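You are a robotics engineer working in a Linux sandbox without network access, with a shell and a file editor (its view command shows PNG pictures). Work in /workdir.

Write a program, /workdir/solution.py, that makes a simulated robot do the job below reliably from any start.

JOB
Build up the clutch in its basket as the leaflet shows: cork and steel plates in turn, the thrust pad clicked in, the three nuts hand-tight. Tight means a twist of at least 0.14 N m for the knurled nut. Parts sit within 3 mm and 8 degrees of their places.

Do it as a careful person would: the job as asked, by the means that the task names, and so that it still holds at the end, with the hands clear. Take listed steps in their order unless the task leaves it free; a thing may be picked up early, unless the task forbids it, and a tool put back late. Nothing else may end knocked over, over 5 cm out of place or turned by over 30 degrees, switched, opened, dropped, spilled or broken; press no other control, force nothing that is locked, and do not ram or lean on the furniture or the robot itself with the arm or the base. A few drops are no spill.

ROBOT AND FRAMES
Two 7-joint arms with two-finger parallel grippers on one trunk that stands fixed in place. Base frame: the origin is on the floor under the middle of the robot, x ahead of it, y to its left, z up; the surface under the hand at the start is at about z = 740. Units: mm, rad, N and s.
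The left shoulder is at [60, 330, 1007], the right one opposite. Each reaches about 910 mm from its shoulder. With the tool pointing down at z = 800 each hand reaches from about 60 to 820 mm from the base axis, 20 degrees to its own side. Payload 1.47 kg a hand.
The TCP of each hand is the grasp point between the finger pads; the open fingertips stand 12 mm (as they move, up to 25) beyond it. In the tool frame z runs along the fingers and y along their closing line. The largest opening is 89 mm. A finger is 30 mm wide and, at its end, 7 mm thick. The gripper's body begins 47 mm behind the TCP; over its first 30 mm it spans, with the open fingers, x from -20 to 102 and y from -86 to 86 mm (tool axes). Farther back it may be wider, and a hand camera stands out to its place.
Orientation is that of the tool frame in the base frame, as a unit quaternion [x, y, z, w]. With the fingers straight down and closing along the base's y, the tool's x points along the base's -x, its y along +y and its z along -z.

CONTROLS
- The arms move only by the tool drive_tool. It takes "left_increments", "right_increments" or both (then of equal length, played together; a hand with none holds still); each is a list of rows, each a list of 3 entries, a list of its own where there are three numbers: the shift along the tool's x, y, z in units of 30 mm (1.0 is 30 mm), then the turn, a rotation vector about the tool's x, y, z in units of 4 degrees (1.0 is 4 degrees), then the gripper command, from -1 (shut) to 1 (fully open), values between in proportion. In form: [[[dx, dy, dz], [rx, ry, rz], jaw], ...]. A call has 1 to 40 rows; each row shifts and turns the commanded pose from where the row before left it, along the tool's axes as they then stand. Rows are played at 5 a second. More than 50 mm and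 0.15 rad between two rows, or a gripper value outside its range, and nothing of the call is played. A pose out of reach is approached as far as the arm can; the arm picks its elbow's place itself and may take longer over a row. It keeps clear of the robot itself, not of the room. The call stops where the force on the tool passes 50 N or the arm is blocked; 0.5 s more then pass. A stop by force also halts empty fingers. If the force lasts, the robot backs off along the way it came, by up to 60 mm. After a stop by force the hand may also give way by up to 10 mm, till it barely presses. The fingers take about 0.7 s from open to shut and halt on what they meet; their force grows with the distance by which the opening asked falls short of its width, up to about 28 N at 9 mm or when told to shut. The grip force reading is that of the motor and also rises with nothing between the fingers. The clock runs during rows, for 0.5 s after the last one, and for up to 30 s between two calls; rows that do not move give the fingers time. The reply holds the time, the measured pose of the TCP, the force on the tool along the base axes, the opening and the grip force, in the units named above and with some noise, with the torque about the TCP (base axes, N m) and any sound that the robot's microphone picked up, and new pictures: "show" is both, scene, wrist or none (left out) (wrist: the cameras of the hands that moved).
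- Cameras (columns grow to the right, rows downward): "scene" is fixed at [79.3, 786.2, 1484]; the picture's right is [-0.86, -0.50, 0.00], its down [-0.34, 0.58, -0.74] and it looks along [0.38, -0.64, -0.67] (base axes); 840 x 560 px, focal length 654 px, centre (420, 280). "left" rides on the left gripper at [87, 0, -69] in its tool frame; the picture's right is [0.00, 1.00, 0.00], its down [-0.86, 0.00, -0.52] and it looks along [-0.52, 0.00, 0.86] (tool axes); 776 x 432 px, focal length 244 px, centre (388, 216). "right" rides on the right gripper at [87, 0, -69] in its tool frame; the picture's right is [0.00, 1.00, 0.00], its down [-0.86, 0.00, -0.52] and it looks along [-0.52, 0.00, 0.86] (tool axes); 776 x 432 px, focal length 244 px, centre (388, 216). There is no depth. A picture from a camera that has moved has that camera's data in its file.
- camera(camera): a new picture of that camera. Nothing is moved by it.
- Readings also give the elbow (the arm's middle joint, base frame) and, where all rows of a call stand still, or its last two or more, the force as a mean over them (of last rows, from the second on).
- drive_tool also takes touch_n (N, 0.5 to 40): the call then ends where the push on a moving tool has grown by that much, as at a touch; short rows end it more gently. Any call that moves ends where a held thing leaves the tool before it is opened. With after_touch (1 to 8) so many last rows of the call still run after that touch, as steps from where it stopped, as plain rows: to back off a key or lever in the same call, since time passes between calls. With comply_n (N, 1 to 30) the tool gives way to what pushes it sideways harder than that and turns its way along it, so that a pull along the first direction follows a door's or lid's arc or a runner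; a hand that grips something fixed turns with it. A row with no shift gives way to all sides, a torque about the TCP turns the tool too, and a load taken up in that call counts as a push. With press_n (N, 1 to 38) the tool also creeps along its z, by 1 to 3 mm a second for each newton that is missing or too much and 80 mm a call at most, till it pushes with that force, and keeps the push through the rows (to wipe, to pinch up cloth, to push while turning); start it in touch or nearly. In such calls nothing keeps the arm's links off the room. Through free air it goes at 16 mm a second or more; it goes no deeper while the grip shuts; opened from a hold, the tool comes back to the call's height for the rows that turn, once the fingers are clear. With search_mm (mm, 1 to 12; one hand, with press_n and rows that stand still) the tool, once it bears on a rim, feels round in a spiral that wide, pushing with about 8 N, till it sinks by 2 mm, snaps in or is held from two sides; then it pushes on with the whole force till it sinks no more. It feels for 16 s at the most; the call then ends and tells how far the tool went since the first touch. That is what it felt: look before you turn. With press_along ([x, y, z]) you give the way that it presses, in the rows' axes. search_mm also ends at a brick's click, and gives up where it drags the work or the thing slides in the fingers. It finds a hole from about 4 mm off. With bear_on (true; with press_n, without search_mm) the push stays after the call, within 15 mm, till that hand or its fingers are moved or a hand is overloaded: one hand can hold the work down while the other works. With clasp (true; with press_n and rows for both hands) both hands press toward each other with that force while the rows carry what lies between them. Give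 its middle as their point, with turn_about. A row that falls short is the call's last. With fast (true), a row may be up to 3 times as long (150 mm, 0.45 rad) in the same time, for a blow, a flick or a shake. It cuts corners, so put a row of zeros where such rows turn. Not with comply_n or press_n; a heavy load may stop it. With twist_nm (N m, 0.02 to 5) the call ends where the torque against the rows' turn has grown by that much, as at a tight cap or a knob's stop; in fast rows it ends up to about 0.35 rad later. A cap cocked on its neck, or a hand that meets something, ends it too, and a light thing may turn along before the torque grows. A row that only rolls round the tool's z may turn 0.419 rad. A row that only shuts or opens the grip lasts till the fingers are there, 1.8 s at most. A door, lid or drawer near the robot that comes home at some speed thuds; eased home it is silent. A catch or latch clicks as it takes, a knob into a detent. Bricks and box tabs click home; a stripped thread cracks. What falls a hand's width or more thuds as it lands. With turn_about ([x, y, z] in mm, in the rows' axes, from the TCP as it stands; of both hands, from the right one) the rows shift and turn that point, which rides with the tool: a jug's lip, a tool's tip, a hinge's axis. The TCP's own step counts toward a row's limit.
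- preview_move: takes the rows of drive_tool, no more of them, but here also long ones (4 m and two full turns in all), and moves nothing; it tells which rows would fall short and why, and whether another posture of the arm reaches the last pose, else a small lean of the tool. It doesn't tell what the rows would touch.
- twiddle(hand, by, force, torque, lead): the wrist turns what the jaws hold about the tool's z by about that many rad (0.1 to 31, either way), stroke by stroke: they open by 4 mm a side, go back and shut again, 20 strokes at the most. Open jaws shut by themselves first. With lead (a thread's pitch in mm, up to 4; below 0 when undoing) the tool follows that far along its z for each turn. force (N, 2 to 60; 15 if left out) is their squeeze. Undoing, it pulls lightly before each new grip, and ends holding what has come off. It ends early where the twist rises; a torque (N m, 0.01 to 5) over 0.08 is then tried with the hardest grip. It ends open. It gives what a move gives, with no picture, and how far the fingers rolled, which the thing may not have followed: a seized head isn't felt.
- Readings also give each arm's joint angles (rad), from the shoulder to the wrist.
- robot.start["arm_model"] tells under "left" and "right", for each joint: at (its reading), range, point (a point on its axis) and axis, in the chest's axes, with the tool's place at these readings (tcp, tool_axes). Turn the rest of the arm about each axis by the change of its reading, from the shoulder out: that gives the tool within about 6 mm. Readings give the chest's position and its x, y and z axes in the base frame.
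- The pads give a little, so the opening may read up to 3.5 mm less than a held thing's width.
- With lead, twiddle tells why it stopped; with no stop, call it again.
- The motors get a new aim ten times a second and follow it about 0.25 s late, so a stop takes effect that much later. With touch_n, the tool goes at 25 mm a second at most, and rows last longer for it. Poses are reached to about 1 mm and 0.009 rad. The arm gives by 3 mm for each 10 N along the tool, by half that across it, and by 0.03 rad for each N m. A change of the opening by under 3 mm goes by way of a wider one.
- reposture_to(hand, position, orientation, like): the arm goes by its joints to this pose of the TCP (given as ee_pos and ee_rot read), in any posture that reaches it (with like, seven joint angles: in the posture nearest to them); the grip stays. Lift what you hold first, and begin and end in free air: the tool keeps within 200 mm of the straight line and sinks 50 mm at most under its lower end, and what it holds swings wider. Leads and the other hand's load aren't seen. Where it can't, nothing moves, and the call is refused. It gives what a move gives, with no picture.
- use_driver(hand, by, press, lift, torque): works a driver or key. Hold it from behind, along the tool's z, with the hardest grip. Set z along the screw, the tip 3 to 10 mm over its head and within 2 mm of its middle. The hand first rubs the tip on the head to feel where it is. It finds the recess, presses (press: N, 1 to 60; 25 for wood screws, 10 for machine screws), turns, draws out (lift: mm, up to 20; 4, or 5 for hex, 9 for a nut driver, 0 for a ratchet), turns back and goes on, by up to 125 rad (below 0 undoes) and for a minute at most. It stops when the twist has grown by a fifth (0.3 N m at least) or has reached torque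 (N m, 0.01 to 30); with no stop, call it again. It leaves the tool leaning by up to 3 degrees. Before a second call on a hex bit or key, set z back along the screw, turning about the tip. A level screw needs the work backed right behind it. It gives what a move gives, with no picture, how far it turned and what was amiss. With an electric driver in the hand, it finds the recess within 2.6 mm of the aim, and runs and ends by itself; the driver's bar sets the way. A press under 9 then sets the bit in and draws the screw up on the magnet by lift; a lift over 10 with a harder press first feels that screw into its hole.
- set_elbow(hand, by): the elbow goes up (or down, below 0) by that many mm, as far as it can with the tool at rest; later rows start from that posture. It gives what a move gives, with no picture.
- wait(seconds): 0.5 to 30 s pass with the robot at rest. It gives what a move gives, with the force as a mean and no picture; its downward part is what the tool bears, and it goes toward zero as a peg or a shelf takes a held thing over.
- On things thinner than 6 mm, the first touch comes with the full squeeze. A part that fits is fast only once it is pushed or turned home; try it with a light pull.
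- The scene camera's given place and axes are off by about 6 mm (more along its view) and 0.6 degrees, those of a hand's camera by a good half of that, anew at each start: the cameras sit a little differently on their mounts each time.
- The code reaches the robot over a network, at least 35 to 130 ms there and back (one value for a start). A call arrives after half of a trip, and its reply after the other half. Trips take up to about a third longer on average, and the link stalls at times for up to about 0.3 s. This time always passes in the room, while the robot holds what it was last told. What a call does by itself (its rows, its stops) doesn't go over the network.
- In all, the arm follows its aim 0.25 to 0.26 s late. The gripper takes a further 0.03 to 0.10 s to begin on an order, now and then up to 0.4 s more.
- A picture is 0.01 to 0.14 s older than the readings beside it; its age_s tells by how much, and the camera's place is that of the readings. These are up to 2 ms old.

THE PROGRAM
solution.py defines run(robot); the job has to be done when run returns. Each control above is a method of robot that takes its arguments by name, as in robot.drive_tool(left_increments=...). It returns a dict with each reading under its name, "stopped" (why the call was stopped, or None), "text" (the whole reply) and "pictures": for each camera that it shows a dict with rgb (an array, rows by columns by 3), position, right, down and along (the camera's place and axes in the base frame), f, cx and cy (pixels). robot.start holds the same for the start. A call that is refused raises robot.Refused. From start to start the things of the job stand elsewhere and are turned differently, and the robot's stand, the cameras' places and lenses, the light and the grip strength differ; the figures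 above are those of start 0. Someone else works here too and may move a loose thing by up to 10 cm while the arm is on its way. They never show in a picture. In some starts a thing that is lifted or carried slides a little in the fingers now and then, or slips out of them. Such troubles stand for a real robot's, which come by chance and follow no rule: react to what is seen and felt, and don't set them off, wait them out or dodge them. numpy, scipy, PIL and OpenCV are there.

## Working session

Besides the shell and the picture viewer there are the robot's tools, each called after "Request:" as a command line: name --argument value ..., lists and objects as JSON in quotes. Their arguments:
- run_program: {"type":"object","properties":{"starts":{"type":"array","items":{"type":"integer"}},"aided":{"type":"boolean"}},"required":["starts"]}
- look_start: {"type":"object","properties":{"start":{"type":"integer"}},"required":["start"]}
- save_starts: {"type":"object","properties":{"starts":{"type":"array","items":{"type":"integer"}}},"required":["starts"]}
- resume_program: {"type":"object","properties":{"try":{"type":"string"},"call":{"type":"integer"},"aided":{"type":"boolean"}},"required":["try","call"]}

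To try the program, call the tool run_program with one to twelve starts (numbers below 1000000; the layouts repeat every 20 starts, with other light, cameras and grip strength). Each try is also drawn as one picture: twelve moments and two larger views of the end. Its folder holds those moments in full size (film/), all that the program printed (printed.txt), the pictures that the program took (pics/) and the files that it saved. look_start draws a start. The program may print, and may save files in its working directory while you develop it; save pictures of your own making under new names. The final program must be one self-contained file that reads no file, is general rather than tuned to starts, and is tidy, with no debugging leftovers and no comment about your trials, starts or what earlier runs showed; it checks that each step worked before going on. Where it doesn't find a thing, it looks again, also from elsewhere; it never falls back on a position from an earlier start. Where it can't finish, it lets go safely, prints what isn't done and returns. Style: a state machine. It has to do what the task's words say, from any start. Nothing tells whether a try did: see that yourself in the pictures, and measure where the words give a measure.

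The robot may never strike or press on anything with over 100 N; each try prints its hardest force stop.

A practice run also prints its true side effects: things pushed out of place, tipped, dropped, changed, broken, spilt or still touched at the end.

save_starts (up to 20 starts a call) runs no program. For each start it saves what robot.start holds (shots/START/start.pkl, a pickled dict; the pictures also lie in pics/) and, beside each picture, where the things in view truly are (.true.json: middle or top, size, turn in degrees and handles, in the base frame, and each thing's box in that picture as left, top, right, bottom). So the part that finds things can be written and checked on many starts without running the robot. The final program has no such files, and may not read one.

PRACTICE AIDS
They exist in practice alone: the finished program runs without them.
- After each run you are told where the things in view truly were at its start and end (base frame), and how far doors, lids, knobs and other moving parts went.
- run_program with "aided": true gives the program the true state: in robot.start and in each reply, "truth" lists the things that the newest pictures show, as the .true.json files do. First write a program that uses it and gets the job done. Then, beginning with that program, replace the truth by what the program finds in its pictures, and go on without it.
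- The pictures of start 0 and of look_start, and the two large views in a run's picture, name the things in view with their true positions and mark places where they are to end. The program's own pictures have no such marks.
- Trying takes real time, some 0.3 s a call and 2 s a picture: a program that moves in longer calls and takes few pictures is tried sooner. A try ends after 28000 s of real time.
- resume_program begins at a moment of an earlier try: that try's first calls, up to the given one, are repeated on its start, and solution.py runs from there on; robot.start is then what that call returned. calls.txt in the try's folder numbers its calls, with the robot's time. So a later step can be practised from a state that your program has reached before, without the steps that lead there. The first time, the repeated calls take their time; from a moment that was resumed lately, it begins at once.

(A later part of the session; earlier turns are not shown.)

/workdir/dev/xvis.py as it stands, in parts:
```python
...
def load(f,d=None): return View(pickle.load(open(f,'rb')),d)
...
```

View /workdir/start0/pics/000_scene.png

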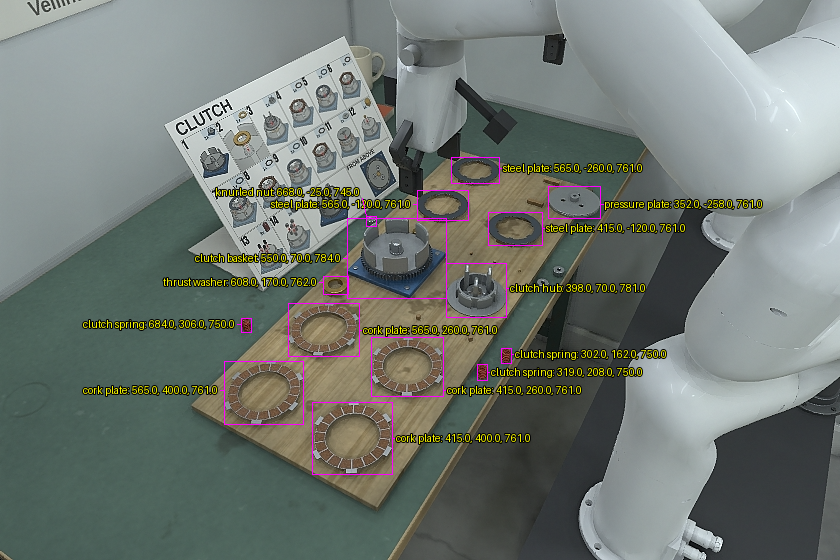

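```bash
cd /workdir && ls runs/003_start0 runs/006_start0 runs/009_start0 v | head -220; cat dev/mont.py; sed -n 80,400p tab.txt | grep -v -e 'cork' -e 'steel' -e 'washer'
```

```text
runs/003_start0:
basket_obl.pkl
basket_obl.png
basket_top.pkl
basket_top.png
calls.txt
cork_obl.pkl
cork_obl.png
cork_top.pkl
cork_top.png
film
film.png
hub_obl.pkl
hub_obl.png
hub_top.pkl
hub_top.png
leaf0.pkl
leaf0.png
leaf1.pkl
leaf1.png
leaf2.pkl
leaf2.png
leaf3.pkl
leaf3.png
leaf4.pkl
leaf4.png
leaf5.pkl
leaf5.png
nut_obl.pkl
nut_obl.png
nut_top.pkl
nut_top.png
pad_obl.pkl
pad_obl.png
pad_top.pkl
pad_top.png
pics
press_obl.pkl
press_obl.png
press_top.pkl
press_top.png
printed.txt
solution.py
spring_obl.pkl
spring_obl.png
steel_obl.pkl
steel_obl.png
steel_top.pkl
steel_top.png
washer_obl.pkl
washer_obl.png
washer_top.pkl
washer_top.png

runs/006_start0:
bas0.pkl
bas0.png
bas1.pkl
bas1.png
bas2.pkl
bas2.png
bas3.pkl
bas3.png
bas4.pkl
bas4.png
bas5.pkl
bas5.png
bas6.pkl
bas6.png
cal0.pkl
cal0.png
cal1.pkl
cal1.png
cal10.pkl
cal10.png
cal2.pkl
cal2.png
cal3.pkl
cal3.png
cal4.pkl
cal4.png
cal5.pkl
cal5.png
cal6.pkl
cal6.png
cal7.pkl
cal7.png
cal8.pkl
cal8.png
cal9.pkl
cal9.png
calls.txt
film
film.png
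hub0.pkl
hub0.png
hub1.pkl
hub1.png
hub2.pkl
hub2.png
hub3.pkl
hub3.png
hub4.pkl
hub4.png
hub5.pkl
hub5.png
hub6.pkl
hub6.png
hub7.pkl
hub7.png
hub8.pkl
hub8.png
pics
printed.txt
solution.py

runs/009_start0:
calls.txt
film
film.png
h_done.pkl
h_done.png
h_down.pkl
h_down.png
h_held.pkl
h_held.png
h_hover.pkl
h_hover.png
h_pre.pkl
h_pre.png
log.txt
pics
printed.txt
solution.py
w_done.pkl
w_done.png
w_down.pkl
w_down.png
w_held.pkl
w_held.png
w_hover.pkl
w_hover.png
w_pre.pkl
w_pre.png

v:
a.png
b.png
c.png
scenes.png
import sys,cv2,numpy as np
# mont.py out cols scale file[:x0,y0,x1,y1] ...
out,cols,sc=sys.argv[1],int(sys.argv[2]),float(sys.argv[3])
ims=[]
for a in sys.argv[4:]:
    f,*c=a.split(':'); im=cv2.imread(f)
    if c:
        x0,y0,x1,y1=map(int,c[0].split(',')); im=im[y0:y1,x0:x1]
    im=cv2.resize(im,None,fx=sc,fy=sc,interpolation=cv2.INTER_CUBIC if sc>1 else cv2.INTER_AREA)
    cv2.putText(im,f.split('/')[-1][:-4],(3,12),0,0.42,(0,255,255),1)
    ims.append(im)
H=max(i.shape[0] for i in ims); W=max(i.shape[1] for i in ims)
ims=[cv2.copyMakeBorder(i,0,H-i.shape[0],0,W-i.shape[1],0) for i in ims]
while len(ims)%cols: ims.append(np.zeros_like(ims[0]))
cv2.imwrite(out,np.vstack([np.hstack(ims[i:i+cols]) for i in range(0,len(ims),cols)]))
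    pressure plate [423.0, -200.0, 764.0] rel [-127.0, -370.0] [98.0, 98.0, 18.0] -3.0 0 [755.0, 773.0] 
    thrust pad [654.0, 22.0, 747.0] rel [104.0, -148.0] [16.0, 16.0, 15.0] 17.0 0 [740.0, 755.0] 
== 5 [447.0, 119.3, 1020.5] [344.0, -187.4, 1108.7] [ 194.7  732.9 1550.5] 243.7
    clutch basket [550.0, 70.0, 784.0] rel [0.0, 0.0] [124.0, 124.0, 64.0] -90.0 0 [752.0, 816.0] 
    clutch hub [398.0, 70.0, 781.0] rel [-152.0, 0.0] [98.0, 98.0, 58.0] -70.0 0 [752.0, 810.0] 
    clutch spring [305.0, 187.0, 750.0] rel [-245.0, 117.0] [14.0, 14.0, 20.0] 117.0 0 [740.0, 760.0] 
    clutch spring [307.0, 304.0, 750.0] rel [-243.0, 234.0] [14.0, 14.0, 20.0] -134.0 0 [740.0, 760.0] 
    clutch spring [576.0, -27.0, 762.0] rel [26.0, -97.0] [14.0, 14.0, 20.0] 156.0 0 [752.0, 772.0] 
    knurled nut [393.0, -37.0, 757.0] rel [-157.0, -107.0] [19.0, 19.0, 11.0] 72.0 0 [752.0, 763.0] 
    pressure plate [415.0, -260.0, 769.0] rel [-135.0, -330.0] [98.0, 98.0, 18.0] -75.0 0 [760.0, 778.0] 
    thrust pad [641.0, 17.0, 759.0] rel [91.0, -53.0] [16.0, 16.0, 15.0] -83.0 0 [752.0, 767.0] 
== 6 [406.9, 220.6, 1066.5] [451.0, -103.3, 1016.2] [  93.2  913.4 1416.9] 243.7
    clutch basket [500.0, 120.0, 784.0] rel [0.0, 0.0] [124.0, 124.0, 64.0] -90.0 0 [752.0, 816.0] 
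    clutch hub [348.0, 120.0, 781.0] rel [-152.0, 0.0] [98.0, 98.0, 58.0] -70.0 0 [752.0, 810.0] 
    clutch spring [256.0, 232.0, 750.0] rel [-244.0, 112.0] [14.0, 14.0, 20.0] -98.0 0 [740.0, 760.0] 
    clutch spring [436.0, 14.0, 762.0] rel [-64.0, -106.0] [14.0, 14.0, 20.0] -14.0 0 [752.0, 772.0] 
    clutch spring [458.0, 210.0, 762.0] rel [-42.0, 90.0] [14.0, 14.0, 20.0] 177.0 0 [752.0, 772.0] 
    knurled nut [254.0, 54.0, 745.0] rel [-246.0, -66.0] [19.0, 19.0, 11.0] -45.0 0 [740.0, 751.0] 
    pressure plate [365.0, -210.0, 769.0] rel [-135.0, -330.0] [98.0, 98.0, 18.0] -75.0 0 [760.0, 778.0] 
    thrust pad [608.0, 52.0, 747.0] rel [108.0, -68.0] [16.0, 16.0, 15.0] -172.0 0 [740.0, 755.0] 
== 7 [382.6, 83.4, 1090.9] [342.8, -189.2, 1110.8] [ -30.6  713.7 1450.6] 243.7
    clutch basket [500.0, 70.0, 784.0] rel [0.0, 0.0] [124.0, 124.0, 64.0] -90.0 0 [752.0, 816.0] 
    clutch hub [327.0, 44.0, 781.0] rel [-173.0, -26.0] [98.0, 98.0, 58.0] 169.0 0 [752.0, 810.0] 
    clutch spring [445.0, 157.0, 762.0] rel [-55.0, 87.0] [14.0, 14.0, 20.0] 171.0 0 [752.0, 772.0] 
    clutch spring [489.0, 162.0, 762.0] rel [-11.0, 92.0] [14.0, 14.0, 20.0] -152.0 0 [752.0, 772.0] 
    clutch spring [603.0, 12.0, 750.0] rel [103.0, -58.0] [14.0, 14.0, 20.0] 22.0 0 [740.0, 760.0] 
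    knurled nut [265.0, -74.0, 750.0] rel [-235.0, -144.0] [19.0, 19.0, 11.0] -82.0 90 [736.0, 763.0] 
    pressure plate [370.0, -279.0, 763.0] rel [-130.0, -349.0] [98.0, 98.0, 18.0] 96.0 2 [752.0, 774.0] 
    thrust pad [632.0, -127.0, 751.0] rel [132.0, -197.0] [16.0, 16.0, 15.0] -170.0 136 [739.0, 763.0] 
== 8 [446.9, 120.3, 1005.8] [402.3, -228.7, 1060.2] [  92.6  751.6 1418.2] 243.7
    clutch basket [617.0, 41.0, 784.0] rel [0.0, 0.0] [124.0, 124.0, 64.0] 105.0 0 [752.0, 816.0] 
    clutch hub [395.0, 31.0, 781.0] rel [-222.0, -10.0] [98.0, 98.0, 58.0] -108.0 0 [752.0, 810.0] 
    clutch spring [366.0, 331.0, 750.0] rel [-251.0, 290.0] [14.0, 14.0, 20.0] -178.0 0 [740.0, 760.0] 
    clutch spring [416.0, 132.0, 762.0] rel [-201.0, 91.0] [14.0, 14.0, 20.0] 136.0 0 [752.0, 772.0] 
    clutch spring [508.0, 47.0, 762.0] rel [-109.0, 6.0] [14.0, 14.0, 20.0] -70.0 0 [752.0, 772.0] 
    knurled nut [704.0, -77.0, 751.0] rel [87.0, -118.0] [19.0, 19.0, 11.0] -80.0 49 [738.0, 763.0] 
    pressure plate [461.0, -285.0, 763.0] rel [-156.0, -326.0] [98.0, 98.0, 18.0] 17.0 3 [751.0, 775.0] 
    thrust pad [720.0, -234.0, 747.0] rel [103.0, -275.0] [16.0, 16.0, 15.0] -167.0 0 [740.0, 755.0] 
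== 9 [461.9, 236.4, 1031.4] [375.5, -111.1, 1112.2] [  54.7   -2.  1818.9] 243.7
    clutch basket [550.0, 120.0, 784.0] rel [0.0, 0.0] [124.0, 124.0, 64.0] -90.0 0 [752.0, 816.0] 
    clutch hub [398.0, 120.0, 781.0] rel [-152.0, 0.0] [98.0, 98.0, 58.0] -70.0 0 [752.0, 810.0] 
    clutch spring [315.0, 243.0, 750.0] rel [-235.0, 123.0] [14.0, 14.0, 20.0] 177.0 0 [740.0, 760.0] 
    clutch spring [654.0, 145.0, 750.0] rel [104.0, 25.0] [14.0, 14.0, 20.0] 79.0 0 [740.0, 760.0] 
    clutch spring [656.0, -31.0, 750.0] rel [106.0, -151.0] [14.0, 14.0, 20.0] 8.0 0 [740.0, 760.0] 
    knurled nut [557.0, 26.0, 757.0] rel [7.0, -94.0] [19.0, 19.0, 11.0] 18.0 0 [752.0, 763.0] 
    pressure plate [415.0, -210.0, 769.0] rel [-135.0, -330.0] [98.0, 98.0, 18.0] -75.0 0 [760.0, 778.0] 
    thrust pad [637.0, 115.0, 759.0] rel [87.0, -5.0] [16.0, 16.0, 15.0] -103.0 0 [752.0, 767.0] 
== 10 [398.7, 234.8, 1099.8] [379.4, -97.2, 1090.6] [ 164.3  800.4 1456.2] 243.7
    clutch basket [650.0, 170.0, 784.0] rel [0.0, 0.0] [124.0, 124.0, 64.0] -90.0 0 [752.0, 816.0] 
    clutch hub [512.0, 181.0, 781.0] rel [-138.0, 11.0] [98.0, 98.0, 58.0] -166.0 0 [752.0, 810.0] 
    clutch spring [405.0, 280.0, 750.0] rel [-245.0, 110.0] [14.0, 14.0, 20.0] -144.0 0 [740.0, 760.0] 
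    clutch spring [412.0, 404.0, 750.0] rel [-238.0, 234.0] [14.0, 14.0, 20.0] -130.0 0 [740.0, 760.0] 
    clutch spring [638.0, 84.0, 762.0] rel [-12.0, -86.0] [14.0, 14.0, 20.0] -94.0 0 [752.0, 772.0] 
    knurled nut [405.0, 159.0, 745.0] rel [-245.0, -11.0] [19.0, 19.0, 11.0] 144.0 0 [740.0, 751.0] 
    pressure plate [521.0, -228.0, 761.0] rel [-129.0, -398.0] [98.0, 98.0, 18.0] 175.0 14 [739.0, 782.0] 
    thrust pad [761.0, -106.0, 747.0] rel [111.0, -276.0] [16.0, 16.0, 15.0] 54.0 0 [740.0, 755.0] 
== 11 [379.1, 265.7, 1112.5] [446.0, -124.0, 1038.2] [  71.   138.  1823.8] 243.7
    clutch basket [450.0, 120.0, 784.0] rel [0.0, 0.0] [124.0, 124.0, 64.0] -90.0 0 [752.0, 816.0] 
    clutch hub [253.0, 116.0, 781.0] rel [-197.0, -4.0] [98.0, 98.0, 58.0] -93.0 0 [752.0, 810.0] 
    clutch spring [308.0, 41.0, 762.0] rel [-142.0, -79.0] [14.0, 14.0, 20.0] 37.0 0 [752.0, 772.0] 
    clutch spring [359.0, 89.0, 762.0] rel [-91.0, -31.0] [14.0, 14.0, 20.0] 12.0 0 [752.0, 772.0] 
    clutch spring [575.0, 171.0, 747.0] rel [125.0, 51.0] [14.0, 14.0, 20.0] 85.0 90 [737.0, 757.0] 
    knurled nut [344.0, 174.0, 757.0] rel [-106.0, 54.0] [19.0, 19.0, 11.0] 151.0 0 [752.0, 763.0] 
    pressure plate [271.0, -297.0, 757.0] rel [-179.0, -417.0] [98.0, 98.0, 18.0] -122.0 10 [737.0, 778.0] 
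    thrust pad [579.0, -117.0, 747.0] rel [129.0, -237.0] [16.0, 16.0, 15.0] 179.0 0 [740.0, 755.0] 
== 12 [374.0, 115.7, 1081.2] [410.9, -213.1, 1074.7] [  -4.5  769.9 1408.3] 243.7
    clutch basket [602.0, 123.0, 784.0] rel [0.0, 0.0] [124.0, 124.0, 64.0] -90.0 0 [752.0, 816.0] 
    clutch hub [451.0, 122.0, 781.0] rel [-151.0, -1.0] [98.0, 98.0, 58.0] -70.0 0 [752.0, 810.0] 
    clutch spring [351.0, 203.0, 750.0] rel [-251.0, 80.0] [14.0, 14.0, 20.0] 65.0 0 [740.0, 760.0] 
    clutch spring [362.0, 83.0, 750.0] rel [-240.0, -40.0] [14.0, 14.0, 20.0] -74.0 0 [740.0, 760.0] 
    clutch spring [553.0, 36.0, 762.0] rel [-49.0, -87.0] [14.0, 14.0, 20.0] 9.0 0 [752.0, 772.0] 
    knurled nut [439.0, -151.0, 757.0] rel [-163.0, -274.0] [19.0, 19.0, 11.0] 144.0 0 [752.0, 763.0] 
    pressure plate [468.0, -313.0, 755.0] rel [-134.0, -436.0] [98.0, 98.0, 18.0] 74.0 8 [738.0, 773.0] 
    thrust pad [379.0, -52.0, 747.0] rel [-223.0, -175.0] [16.0, 16.0, 15.0] 94.0 0 [740.0, 755.0] 
== 13 [385.1, 71.3, 1088.2] [438.8, -304.2, 1038.9] [ 153.1  806.8 1449.3] 243.7
    clutch basket [500.0, 70.0, 784.0] rel [0.0, 0.0] [124.0, 124.0, 64.0] -90.0 0 [752.0, 816.0] 
    clutch hub [348.0, 70.0, 781.0] rel [-152.0, 0.0] [98.0, 98.0, 58.0] -70.0 0 [752.0, 810.0] 
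    clutch spring [255.0, 88.0, 750.0] rel [-245.0, 18.0] [14.0, 14.0, 20.0] -174.0 0 [740.0, 760.0] 
    clutch spring [265.0, 207.0, 750.0] rel [-235.0, 137.0] [14.0, 14.0, 20.0] -152.0 0 [740.0, 760.0] 
    clutch spring [403.0, -40.0, 762.0] rel [-97.0, -110.0] [14.0, 14.0, 20.0] 2.0 0 [752.0, 772.0] 
    knurled nut [273.0, -217.0, 745.0] rel [-227.0, -287.0] [19.0, 19.0, 11.0] 76.0 0 [740.0, 751.0] 
    pressure plate [365.0, -260.0, 769.0] rel [-135.0, -330.0] [98.0, 98.0, 18.0] -75.0 0 [760.0, 778.0] 
    thrust pad [260.0, -142.0, 747.0] rel [-240.0, -212.0] [16.0, 16.0, 15.0] -100.0 0 [740.0, 755.0] 
== 14 [424.8, 183.7, 1031.0] [435.5, -157.6, 1055.1] [ 114.5  832.7 1407.2] 243.7
    clutch basket [500.0, 120.0, 784.0] rel [0.0, 0.0] [124.0, 124.0, 64.0] -90.0 0 [752.0, 816.0] 
    clutch hub [341.0, 142.0, 781.0] rel [-159.0, 22.0] [98.0, 98.0, 58.0] 1.0 0 [752.0, 810.0] 
    clutch spring [250.0, 50.0, 750.0] rel [-250.0, -70.0] [14.0, 14.0, 20.0] -3.0 0 [740.0, 760.0] 
    clutch spring [439.0, 26.0, 762.0] rel [-61.0, -94.0] [14.0, 14.0, 20.0] 162.0 0 [752.0, 772.0] 
    clutch spring [606.0, 33.0, 750.0] rel [106.0, -87.0] [14.0, 14.0, 20.0] 147.0 0 [740.0, 760.0] 
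    knurled nut [287.0, 33.0, 757.0] rel [-213.0, -87.0] [19.0, 19.0, 11.0] 28.0 0 [752.0, 763.0] 
    pressure plate [360.0, -270.0, 762.0] rel [-140.0, -390.0] [98.0, 98.0, 18.0] 144.0 8 [743.0, 780.0] 
    thrust pad [617.0, -171.0, 747.0] rel [117.0, -291.0] [16.0, 16.0, 15.0] -56.0 0 [740.0, 755.0] 
== 15 [447.1, 119.4, 1015.1] [395.3, -240.8, 1092.5] [-101.4  -26.4 1791.2] 243.7
    clutch basket [458.0, 75.0, 784.0] rel [0.0, 0.0] [124.0, 124.0, 64.0] -90.0 0 [752.0, 816.0] 
    clutch hub [306.0, 75.0, 781.0] rel [-152.0, 0.0] [98.0, 98.0, 58.0] -70.0 0 [752.0, 810.0] 
    clutch spring [223.0, -3.0, 747.0] rel [-235.0, -78.0] [14.0, 14.0, 20.0] -110.0 90 [738.0, 755.0] 
    knurled nut [234.0, -80.0, 751.0] rel [-224.0, -155.0] [19.0, 19.0, 11.0] -161.0 51 [738.0, 763.0] 
    knurled nut [256.0, -221.0, 757.0] rel [-202.0, -296.0] [19.0, 19.0, 11.0] 54.0 0 [752.0, 763.0] 
    knurled nut [270.0, -17.0, 757.0] rel [-188.0, -92.0] [19.0, 19.0, 11.0] -90.0 0 [752.0, 763.0] 
    pressure plate [261.0, -333.0, 757.0] rel [-197.0, -408.0] [98.0, 98.0, 18.0] 138.0 10 [737.0, 777.0] 
    thrust pad [428.0, 158.0, 759.0] rel [-30.0, 83.0] [16.0, 16.0, 15.0] -2.0 0 [752.0, 767.0] 
== 16 [411.3, 355.6, 1054.3] [448.3, -115.0, 1037.5] [  33.3  298.1 1783.2] 243.7
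    clutch basket [450.0, 170.0, 784.0] rel [0.0, 0.0] [124.0, 124.0, 64.0] -90.0 0 [752.0, 816.0] 
    clutch hub [298.0, 170.0, 781.0] rel [-152.0, 0.0] [98.0, 98.0, 58.0] -70.0 0 [752.0, 810.0] 
    clutch spring [205.0, 143.0, 750.0] rel [-245.0, -27.0] [14.0, 14.0, 20.0] 180.0 0 [740.0, 760.0] 
    clutch spring [216.0, 340.0, 750.0] rel [-234.0, 170.0] [14.0, 14.0, 20.0] 30.0 0 [740.0, 760.0] 
    clutch spring [574.0, 403.0, 750.0] rel [124.0, 233.0] [14.0, 14.0, 20.0] -117.0 0 [740.0, 760.0] 
    knurled nut [220.0, -115.0, 745.0] rel [-230.0, -285.0] [19.0, 19.0, 11.0] -116.0 0 [740.0, 751.0] 
    pressure plate [246.0, -214.0, 758.0] rel [-204.0, -384.0] [98.0, 98.0, 18.0] 67.0 9 [739.0, 778.0] 
    thrust pad [526.0, 76.0, 759.0] rel [76.0, -94.0] [16.0, 16.0, 15.0] 9.0 0 [752.0, 767.0] 
== 17 [425.1, 182.7, 1012.0] [469.3, -260.1, 1015.6] [ 243.5  753.8 1517.6] 243.7
    clutch basket [550.0, 70.0, 784.0] rel [0.0, 0.0] [124.0, 124.0, 64.0] -90.0 0 [752.0, 816.0] 
    clutch hub [398.0, 70.0, 781.0] rel [-152.0, 0.0] [98.0, 98.0, 58.0] -70.0 0 [752.0, 810.0] 
    clutch spring [310.0, 155.0, 750.0] rel [-240.0, 85.0] [14.0, 14.0, 20.0] -116.0 0 [740.0, 760.0] 
    clutch spring [319.0, 344.0, 750.0] rel [-231.0, 274.0] [14.0, 14.0, 20.0] 49.0 0 [740.0, 760.0] 
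    clutch spring [660.0, 147.0, 750.0] rel [110.0, 77.0] [14.0, 14.0, 20.0] 52.0 0 [740.0, 760.0] 
    knurled nut [322.0, -122.0, 745.0] rel [-228.0, -192.0] [19.0, 19.0, 11.0] 25.0 0 [740.0, 751.0] 
    pressure plate [339.0, -316.0, 757.0] rel [-211.0, -386.0] [98.0, 98.0, 18.0] -54.0 10 [739.0, 776.0] 
    thrust pad [325.0, -23.0, 747.0] rel [-225.0, -93.0] [16.0, 16.0, 15.0] -73.0 0 [740.0, 755.0] 
== 18 [414.8, 205.6, 1083.2] [376.2, -108.6, 1089.4] [  65.1  -78.7 1768.4] 243.7
    clutch basket [500.0, 120.0, 784.0] rel [0.0, 0.0] [124.0, 124.0, 64.0] -90.0 0 [752.0, 816.0] 
    clutch hub [297.0, 123.0, 781.0] rel [-203.0, 3.0] [98.0, 98.0, 58.0] 121.0 0 [752.0, 810.0] 
    clutch spring [358.0, 212.0, 762.0] rel [-142.0, 92.0] [14.0, 14.0, 20.0] -90.0 0 [752.0, 772.0] 
    clutch spring [503.0, 20.0, 762.0] rel [3.0, -100.0] [14.0, 14.0, 20.0] 109.0 0 [752.0, 772.0] 
    clutch spring [611.0, 395.0, 750.0] rel [111.0, 275.0] [14.0, 14.0, 20.0] 124.0 0 [740.0, 760.0] 
    knurled nut [252.0, 20.0, 745.0] rel [-248.0, -100.0] [19.0, 19.0, 11.0] -21.0 0 [740.0, 751.0] 
    pressure plate [300.0, -266.0, 759.0] rel [-200.0, -386.0] [98.0, 98.0, 18.0] 100.0 9 [738.0, 779.0] 
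    thrust pad [606.0, 157.0, 747.0] rel [106.0, 37.0] [16.0, 16.0, 15.0] 62.0 0 [740.0, 755.0] 
== 19 [425.5, 181.9, 1033.3] [426.3, -180.1, 1061.2] [ -35.5  843.5 1229.3] 243.7
    clutch basket [500.0, 70.0, 784.0] rel [0.0, 0.0] [124.0, 124.0, 64.0] -90.0 0 [752.0, 816.0] 
    clutch hub [348.0, 70.0, 781.0] rel [-152.0, 0.0] [98.0, 98.0, 58.0] -70.0 0 [752.0, 810.0] 
    clutch spring [248.0, 50.0, 750.0] rel [-252.0, -20.0] [14.0, 14.0, 20.0] 179.0 0 [740.0, 760.0] 
    clutch spring [377.0, 160.0, 762.0] rel [-123.0, 90.0] [14.0, 14.0, 20.0] -112.0 0 [752.0, 772.0] 
    clutch spring [590.0, 113.0, 762.0] rel [90.0, 43.0] [14.0, 14.0, 20.0] 14.0 0 [752.0, 772.0] 
    knurled nut [272.0, -29.0, 745.0] rel [-228.0, -99.0] [19.0, 19.0, 11.0] -54.0 0 [740.0, 751.0] 
    pressure plate [359.0, -359.0, 756.0] rel [-141.0, -429.0] [98.0, 98.0, 18.0] -120.0 8 [737.0, 775.0] 
    thrust pad [461.0, -19.0, 759.0] rel [-39.0, -89.0] [16.0, 16.0, 15.0] 140.0 0 [752.0, 767.0] 
```

```bash
cd /workdir && D=runs/003_start0 && python3 dev/mont.py v/a.png 2 1 $D/leaf0.png $D/leaf1.png $D/leaf2.png $D/leaf3.png $D/leaf4.png $D/leaf5.png && python3 dev/mont.py v/b.png 4 1.6 $D/basket_top.png:238,66,538,366 $D/basket_obl.png:238,66,538,366 $D/hub_top.png:238,66,538,366 $D/hub_obl.png:238,66,538,366 $D/press_top.png:238,66,538,366 $D/press_obl.png:238,66,538,366 $D/cork_top.png:238,66,538,366 $D/steel_top.png:238,66,538,366 $D/nut_top.png:238,66,538,366 $D/nut_obl.png:238,66,538,366 $D/pad_obl.png:238,66,538,366 $D/spring_obl.png:238,66,538,366
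```

```text
(no output)
```

View /workdir/v/a.png

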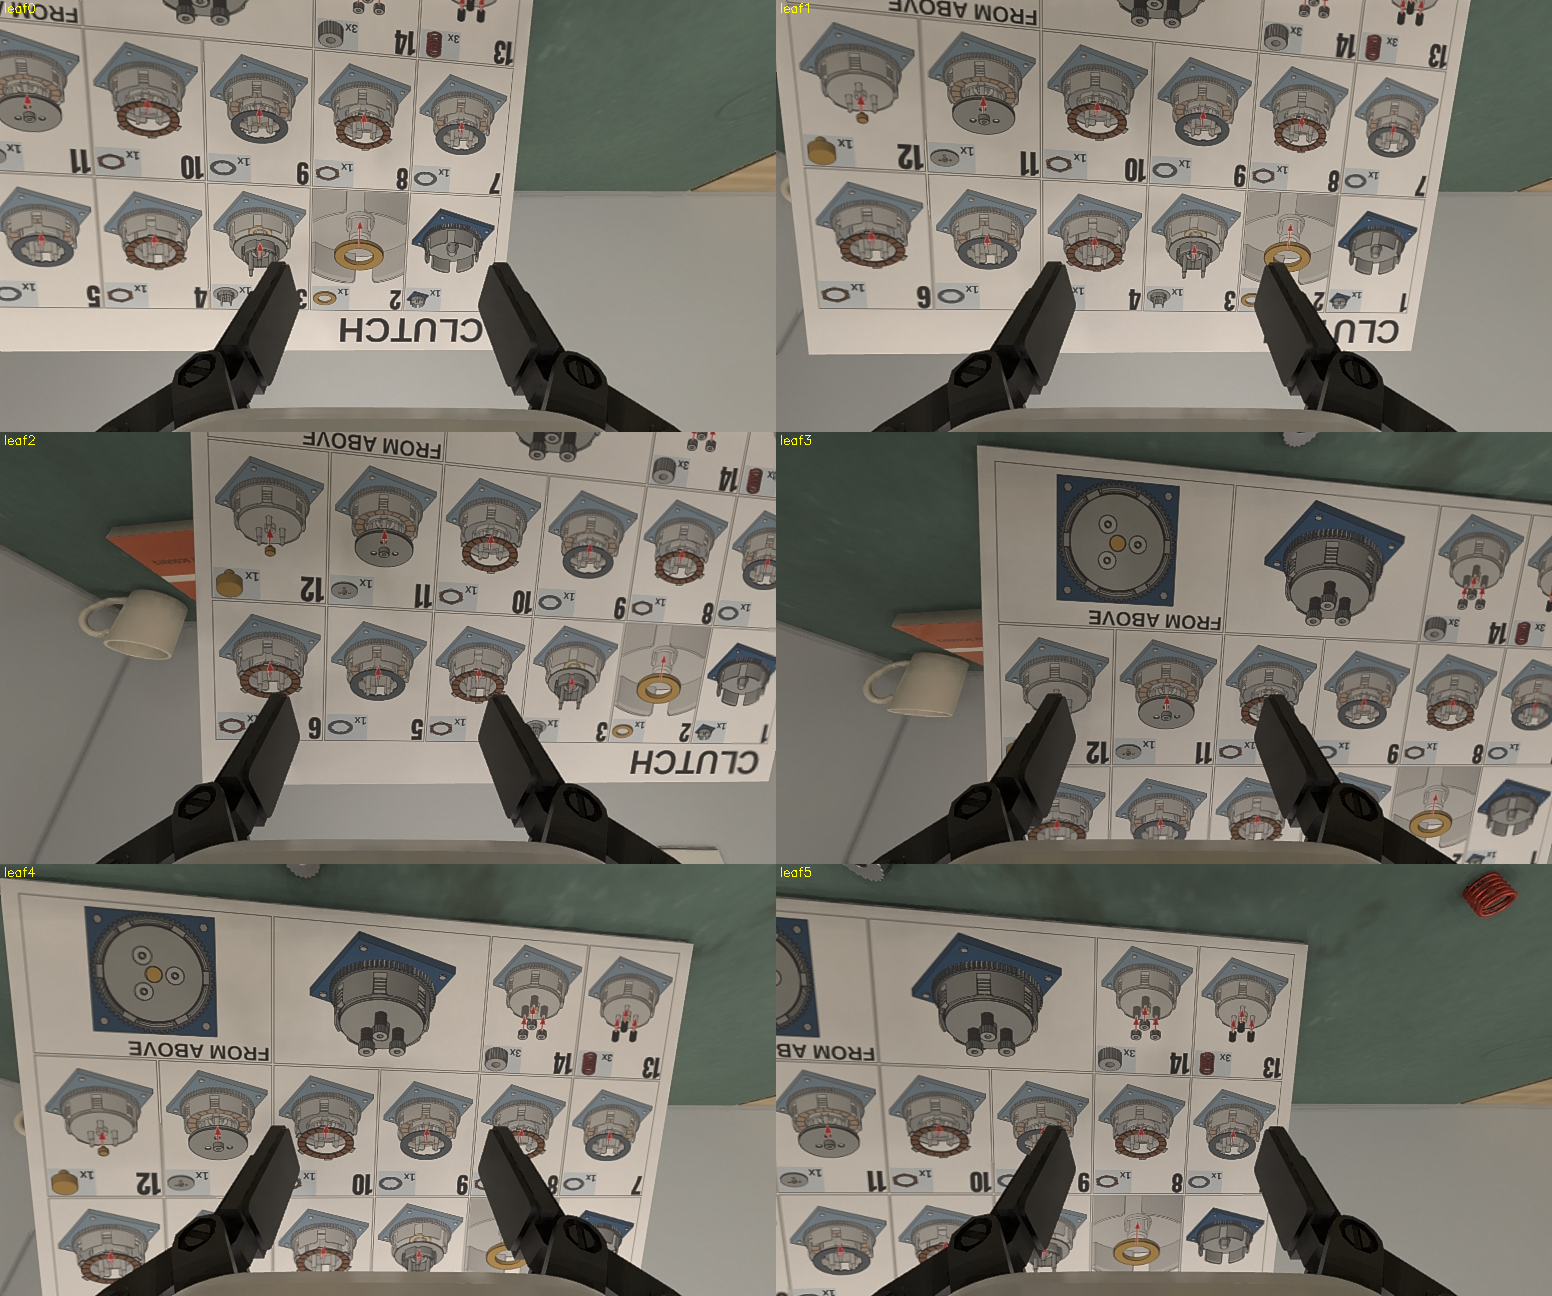

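View /workdir/v/b.png

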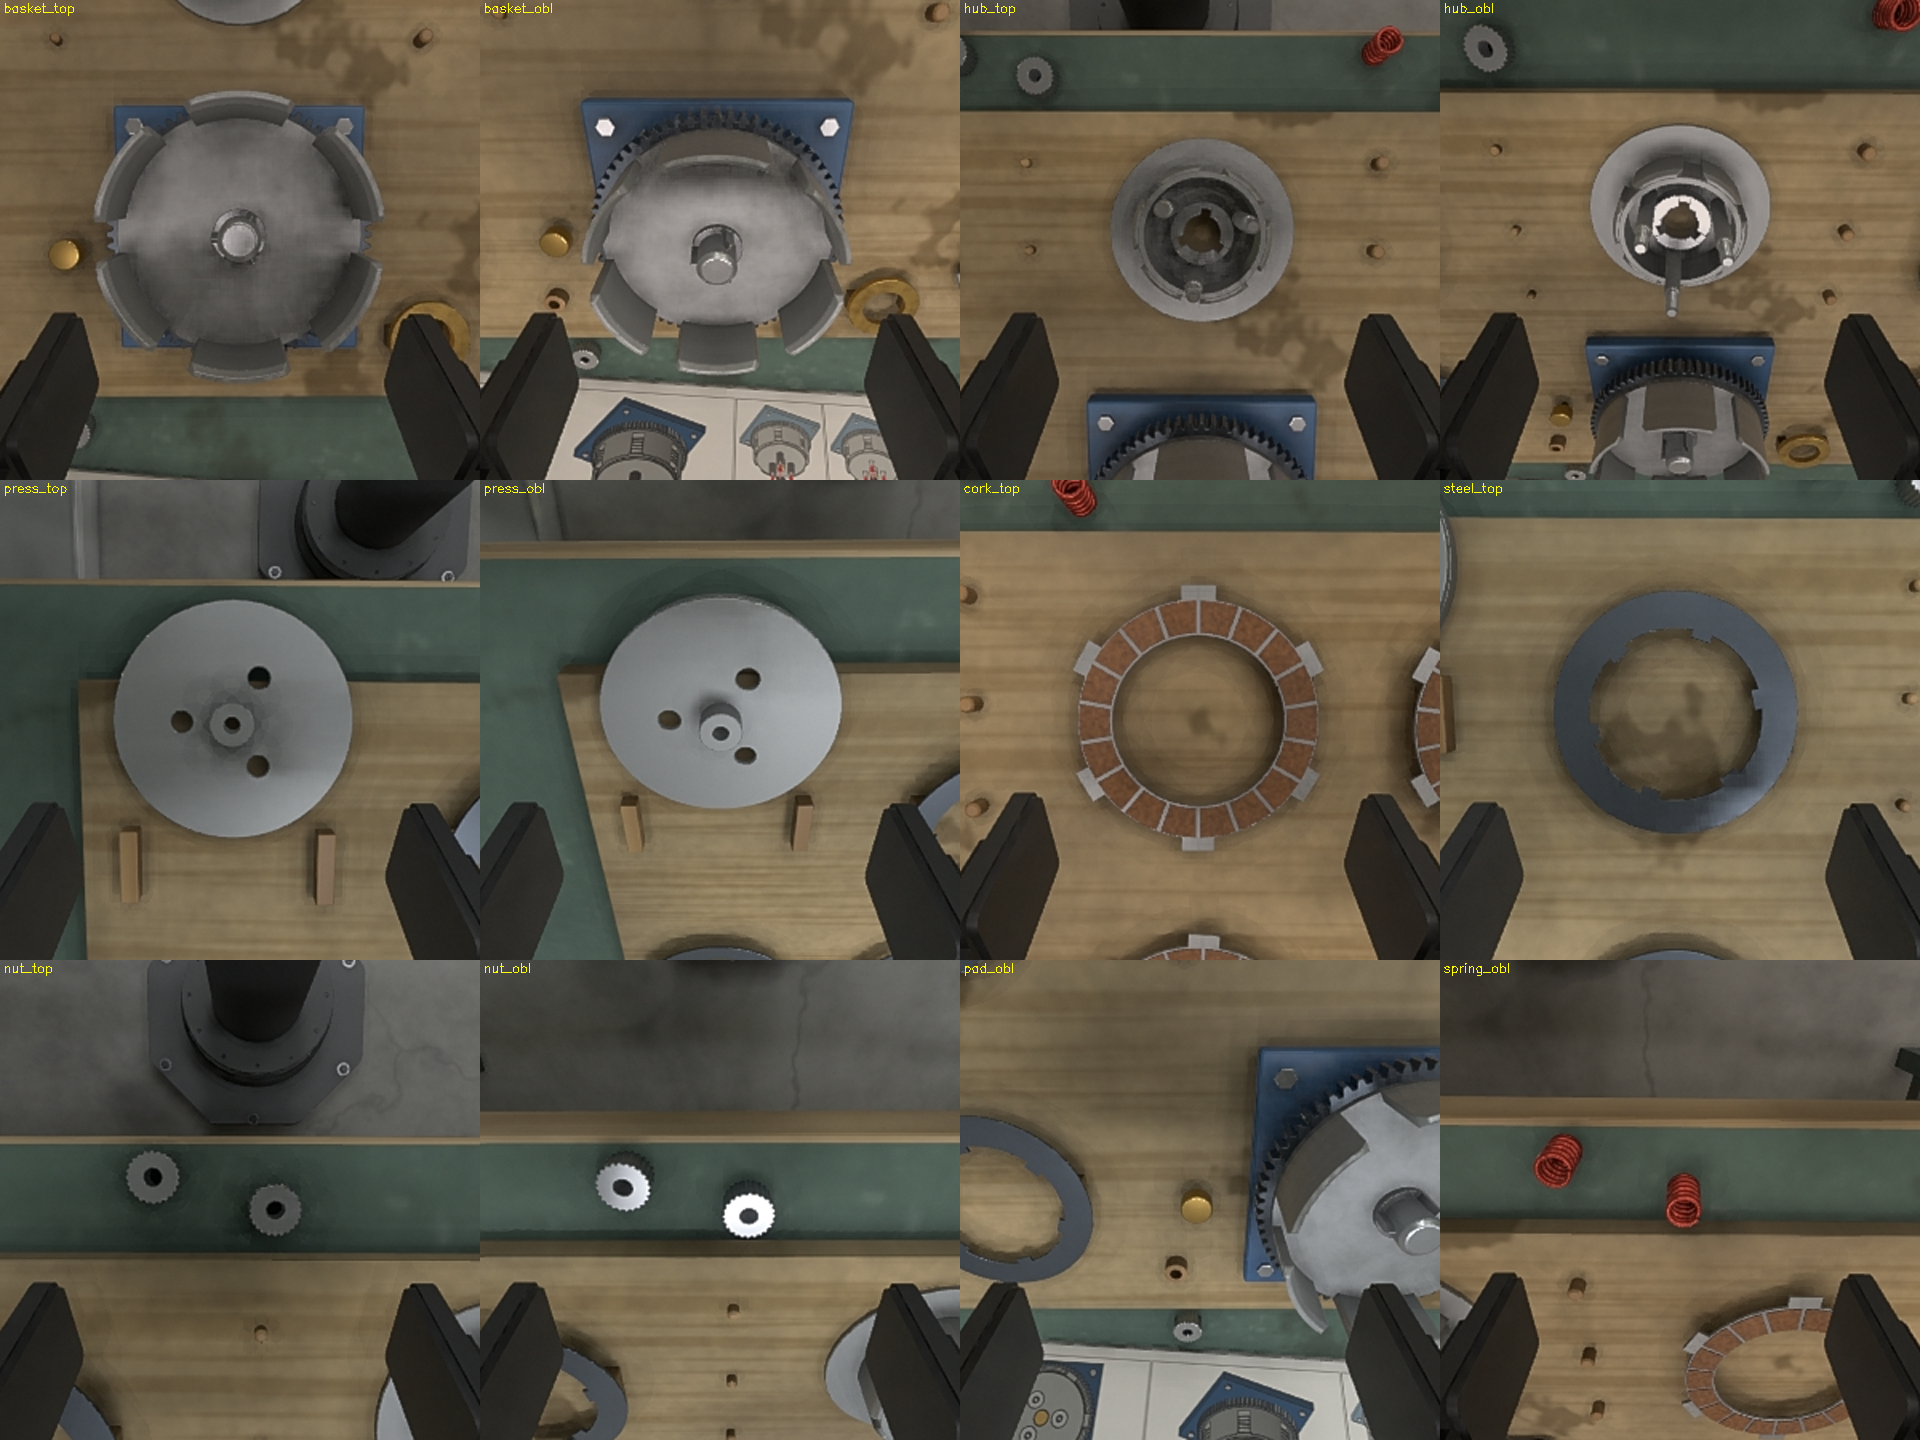

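```bash
cd /workdir && python3 -c "
import pickle,numpy as np
s=pickle.load(open('shots/0/start.pkl','rb'))
print(s.keys()); print(s['arm_model']['left']); print(s['text'][:3000]); print({k:v for k,v in s['pictures']['left'].items() if k!='rgb'})
"; head -c 1500 shots/0/pics/000_left.true.json; cat runs/009_start0/log.txt | cut -c1-330 | head -60
```

```text
dict_keys(['stopped', 'text', 't', 'left_ee_pos', 'left_ee_rot', 'left_wrist_force', 'left_ft_torque', 'left_gripper_width', 'left_grip_force', 'left_joint angles', 'left_elbow', 'right_ee_pos', 'right_ee_rot', 'right_wrist_force', 'right_ft_torque', 'right_gripper_width', 'right_grip_force', 'right_joint angles', 'right_elbow', 'chest position', 'chest axes', 'pictures', 'arm_model'])
{'at': [0.69569, -0.23056, -0.23859, 2.08305, -0.05637, 1.28299, -2.66198], 'range': [[-3.05433, 3.05433], [-2.02458, 2.05949], [-3.05433, 3.05433], [-0.05236, 3.15905], [-3.05433, 3.05433], [-1.65806, 3.10669], [-3.05433, 3.05433]], 'point': [[60.0, 330.0, 0.0], [60.0, 330.0, 0.0], [8.6, 372.9, 285.2], [54.7, 350.6, 296.9], [367.6, 192.9, 273.9], [367.6, 192.9, 273.9], [435.0, 157.8, 176.9]], 'axis': [[0.0, 0.0, -1.0], [0.6409, 0.7676, 0.0], [0.1754, -0.1464, -0.9735], [0.4462, 0.8933, -0.054], [-0.8509, 0.4422, 0.2837], [0.4612, 0.8873, 0.0001], [-0.0001, 0.0, 1.0]], 'slides': [False, False, False, False, False, False, False], 'tcp': [435.1, 157.8, 27.1], 'tool_axes': [[-1.0, -0.0004, -0.0001], [-0.0004, 1.0, 0.0], [0.0001, 0.0, -1.0]]}
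t: 0.0
left_ee_pos: [435.1, 157.9, 1034.0]
left_ee_rot: [0.0, 1.0, 0.0, 0.0]
left_wrist_force: [-0.8, -0.8, -0.4]
left_ft_torque: [0.01, 0.02, -0.01]
left_gripper_width: 88.9
left_grip_force: 0.0
left_joint angles: [0.696, -0.23, -0.239, 2.084, -0.056, 1.283, -2.662]
left_elbow: [58.8, 353.1, 1307.1]
right_ee_pos: [403.8, -226.1, 1064.7]
right_ee_rot: [0.0, 1.0, 0.0, 0.0]
right_wrist_force: [-0.7, 0.3, 0.3]
right_ft_torque: [0.0, 0.02, 0.04]
right_gripper_width: 88.8
right_grip_force: 0.1
right_joint angles: [1.347, -0.639, -0.771, 2.136, -0.431, 1.503, -2.426]
right_elbow: [66.1, -475.6, 1264.7]
chest position: [-0.1, -0.0, 1006.9]
chest axes: [[1.0, 0.0004, 0.0], [-0.0004, 1.0, 0.0], [0.0, 0.0, 1.0]]
{'position': array([ 347.8,  157.6, 1103.9]), 'right': array([-7.0e-04,  1.0e+00, -1.3e-03]), 'down': array([0.856 , 0.0013, 0.517 ]), 'along': array([ 5.17e-01, -8.00e-04, -8.56e-01]), 'f': 243.7, 'cx': 388.0, 'cy': 216.0, 'age_s': 0.032}
{"time_s": 0.0, "things": [{"name": "clutch basket", "centre": [550.0, 70.0, 784.0], "size": [124.0, 124.0, 64.0], "yaw": -90.0, "tilt": 0, "foot_top_z": [752.0, 816.0], "box": [289, 176, 374, 261]}, {"name": "thrust washer", "centre": [608.0, 170.0, 762.0], "size": [42.0, 42.0, 4.0], "yaw": -90.0, "tilt": 0, "foot_top_z": [760.0, 764.0], "box": [383, 232, 407, 252]}, {"name": "clutch hub", "centre": [398.0, 70.0, 781.0], "size": [98.0, 98.0, 58.0], "yaw": -70.0, "tilt": 0, "foot_top_z": [752.0, 810.0], "box": [286, 70, 360, 149]}, {"name": "cork plate", "centre": [415.0, 260.0, 761.0], "size": [111.0, 103.0, 3.0], "yaw": -60.0, "tilt": 0, "foot_top_z": [760.0, 763.0], "box": [425, 81, 507, 167]}, {"name": "steel plate", "centre": [415.0, -120.0, 761.0], "size": [98.0, 98.0, 2.0], "yaw": -78.0, "tilt": 0, "foot_top_z": [760.0, 762.0], "box":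 [142, 85, 222, 162]}, {"name": "cork plate", "centre": [565.0, 260.0, 761.0], "size": [111.0, 103.0, 3.0], "yaw": -63.0, "tilt": 0, "foot_top_z": [760.0, 763.0], "box": [417, 191, 484, 248]}, {"name": "steel plate", "centre": [565.0, -120.0, 761.0], "size": [98.0, 98.0, 2.0], "yaw": -107.0, "tilt": 0, "foot_top_z": [760.0, 762.0], "box": [190, 194, 253, 244]}, {"name": "cork plate", "centre": [415.0, 400.0, 761.0], "size": [111.0, 103.0, 3.0], "yaw": -57.0, "tilt": 0, "foot_top_z": [760.0, 763.0], "box": [526, 81, 615, 168]}, {"name": "steel plate", "centre": [565.0, -260.0, 761.0], "size": [98.0, 98.0, 2.0], "yaw": -40.0, "tilt": 0, "foo1 reposture_to {hand: right} t2.0 p[404.2, -226.1, 1064.3] ypr[-25.0, 0.0, 0.0] f[0.4, -0.4, 0.2] w88.8 g0.1
2 reposture_to {hand: right} t4.0 p[330.0, -329.9, 999.9] ypr[-25.2, 0.0, 0.0] f[1.1, 0.6, 0.5] w88.8 g0.1
3 reposture_to {hand: left} t6.4 p[607.3, 169.9, 899.7] ypr[90.2, 0.1, 0.2] f[-0.6, 0.6, -0.7] w88.9 g0.1
4 drv {left: 2} t7.6 p[606.0, 170.7, 829.6] ypr[90.1, 0.2, 0.3] f[-0.6, -0.3, -0.1] w53.8 g0.1
5 camera {camera: left}
6 drv {left: 2} t8.7 p[606.7, 169.6, 783.2] ypr[90.1, 0.1, 0.2] f[0.9, 0.6, 1.0] w53.8 g0.0
7 drv {left: 1} t9.6 p[607.4, 169.8, 782.8] ypr[90.1, 0.1, 0.2] f[-0.2, 0.4, -0.7] w53.8 g0.0
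8 drv {left: 1} t11.1 p[607.3, 169.8, 782.8] ypr[90.1, 0.1, 0.2] f[0.1, -0.8, -0.9] w42.0 g27.7
9 drv {left: 3} t12.3 p[608.5, 169.5, 869.6] ypr[90.1, 0.1, 0.2] f[-0.4, -0.1, -1.0] w42.0 g28.7
10 camera {camera: left}
11 drv {left: 4} t13.9 p[551.9, 70.5, 869.2] ypr[60.1, -0.2, -0.1] f[-1.2, 0.4, 0.0] w42.0 g28.2
12 drv {left: 1} t14.7 p[548.5, 69.1, 846.3] ypr[60.1, -0.2, -0.1] f[-0.1, -0.2, -0.1] w42.0 g27.7
13 drv {left: 1} t15.5 p[549.3, 69.9, 844.4] ypr[60.1, -0.2, 0.0] f[0.2, -0.1, -1.3] w42.0 g27.4
14 camera {camera: left}
15 drv {left: 10, touch_n: 4} t18.0 p[547.8, 68.0, 820.9] ypr[60.3, -0.3, -0.3] f[-0.4, -0.1, 0.2] w42.0 g27.6 | stopped in row 8 (left hand): the force on the tool changed by as much as was asked; the commanded pose now lies on the row's line, as far along as the tool got
16 camera {camera: left}
17 drv {left: 1} t19.1 p[547.6, 68.9, 821.1] ypr[60.2, 0.1, -0.1] f[1.2, -0.2, 0.0] w50.4 g0.1
18 drv {left: 2} t20.3 p[548.1, 68.5, 880.6] ypr[60.1, 0.1, -0.1] f[0.4, -0.2, -0.3] w50.4 g0.0
19 camera {camera: left}
20 drv {left: 4} t22.1 p[395.5, 69.3, 880.3] ypr[50.1, 0.3, -0.1] f[-0.3, -0.9, 1.3] w82.3 g0.0
21 camera {camera: left}
22 drv {left: 3} t23.4 p[395.0, 67.2, 783.1] ypr[50.1, 0.3, 0.1] f[0.0, 0.0, 0.0] w82.3 g0.1
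23 drv {left: 1} t24.3 p[400.5, 73.0, 781.6] ypr[50.1, -0.2, -0.2] f[0.3, 0.5, 0.8] w82.3 g0.0
24 drv {left: 1} t25.2 p[395.1, 66.2, 782.3] ypr[49.9, 0.3, 0.0] f[0.0, 1.0, -0.1] w82.3 g0.1
25 drv {left: 1} t26.0 p[399.1, 72.5, 781.5] ypr[49.9, -0.2, 0.3] f[-0.2, -0.7, -0.1] w82.3 g0.0
26 drv {left: 1} t26.8 p[395.7, 66.9, 782.6] ypr[49.8, -0.2, -0.2] f[0.6, -0.3, 0.3] w82.3 g0.1
27 drv {left: 1} t27.8 p[399.1, 71.8, 782.9] ypr[50.3, 0.3, 0.0] f[-0.7, -0.6, -0.5] w82.3 g0.1
28 drv {left: 1} t29.3 p[399.0, 71.8, 782.8] ypr[50.3, 0.3, 0.0] f[0.8, 0.1, -0.4] w67.7 g27.5
29 drv {left: 3} t30.7 p[400.1, 70.9, 868.6] ypr[50.4, 0.3, 0.1] f[-0.3, 0.4, -2.1] w67.7 g28.1
30 camera {camera: left}
31 drv {left: 4} t32.4 p[548.3, 66.9, 870.9] ypr[29.9, 0.1, -0.1] f[-0.8, 0.3, -1.9] w67.7 g27.1
32 drv {left: 1} t33.4 p[549.3, 70.5, 852.1] ypr[30.0, 0.1, -0.2] f[0.0, 0.1, -2.5] w67.7 g27.2
33 drv {left: 1} t34.2 p[549.9, 70.0, 851.6] ypr[30.0, 0.1, -0.2] f[0.0, -0.1, -2.3] w67.7 g27.9
34 drv {left: 1} t35.0 p[549.9, 70.1, 851.7] ypr[30.0, 0.1, -0.2] f[-0.7, -0.5, -2.5] w67.7 g28.1
35 drv {left: 1} t35.9 p[549.9, 70.1, 851.7] ypr[30.0, 0.1, -0.2] f[-0.7, 0.1, -1.7] w67.7 g28.4
36 drv {left: 1} t36.7 p[549.9, 70.1, 851.7] ypr[30.0, 0.1, -0.2] f[0.9, -0.3, -1.7] w67.7 g28.3
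37 drv {left: 1} t37.5 p[549.9, 70.1, 851.7] ypr[30.0, 0.1, -0.2] f[0.6, 0.0, -1.9] w67.7 g27.8
38 camera {camera: left}
39 drv {left: 14, touch_n: 6} t39.7 p[550.8, 69.7, 836.4] ypr[30.0, 0.1, -0.2] f[-0.3, 0.4, 0.8] w67.7 g28.0 | stopped in row 7 (left hand): the force on the tool changed by as much as was asked; the commanded pose now lies on the row's line, as far along as the tool got
40 camera {camera: left}
41 drv {left: 1} t40.9 p[550.8, 69.6, 836.5] ypr[30.0, 0.1, -0.2] f[-0.3, -0.6, -0.8] w75.3 g0.1
42 drv {left: 2} t42.1 p[550.1, 70.7, 890.6] ypr[30.0, -0.1, -0.3] f[-0.8, 0.0, 0.7] w75.3 g0.1
43 camera {camera: left}
```

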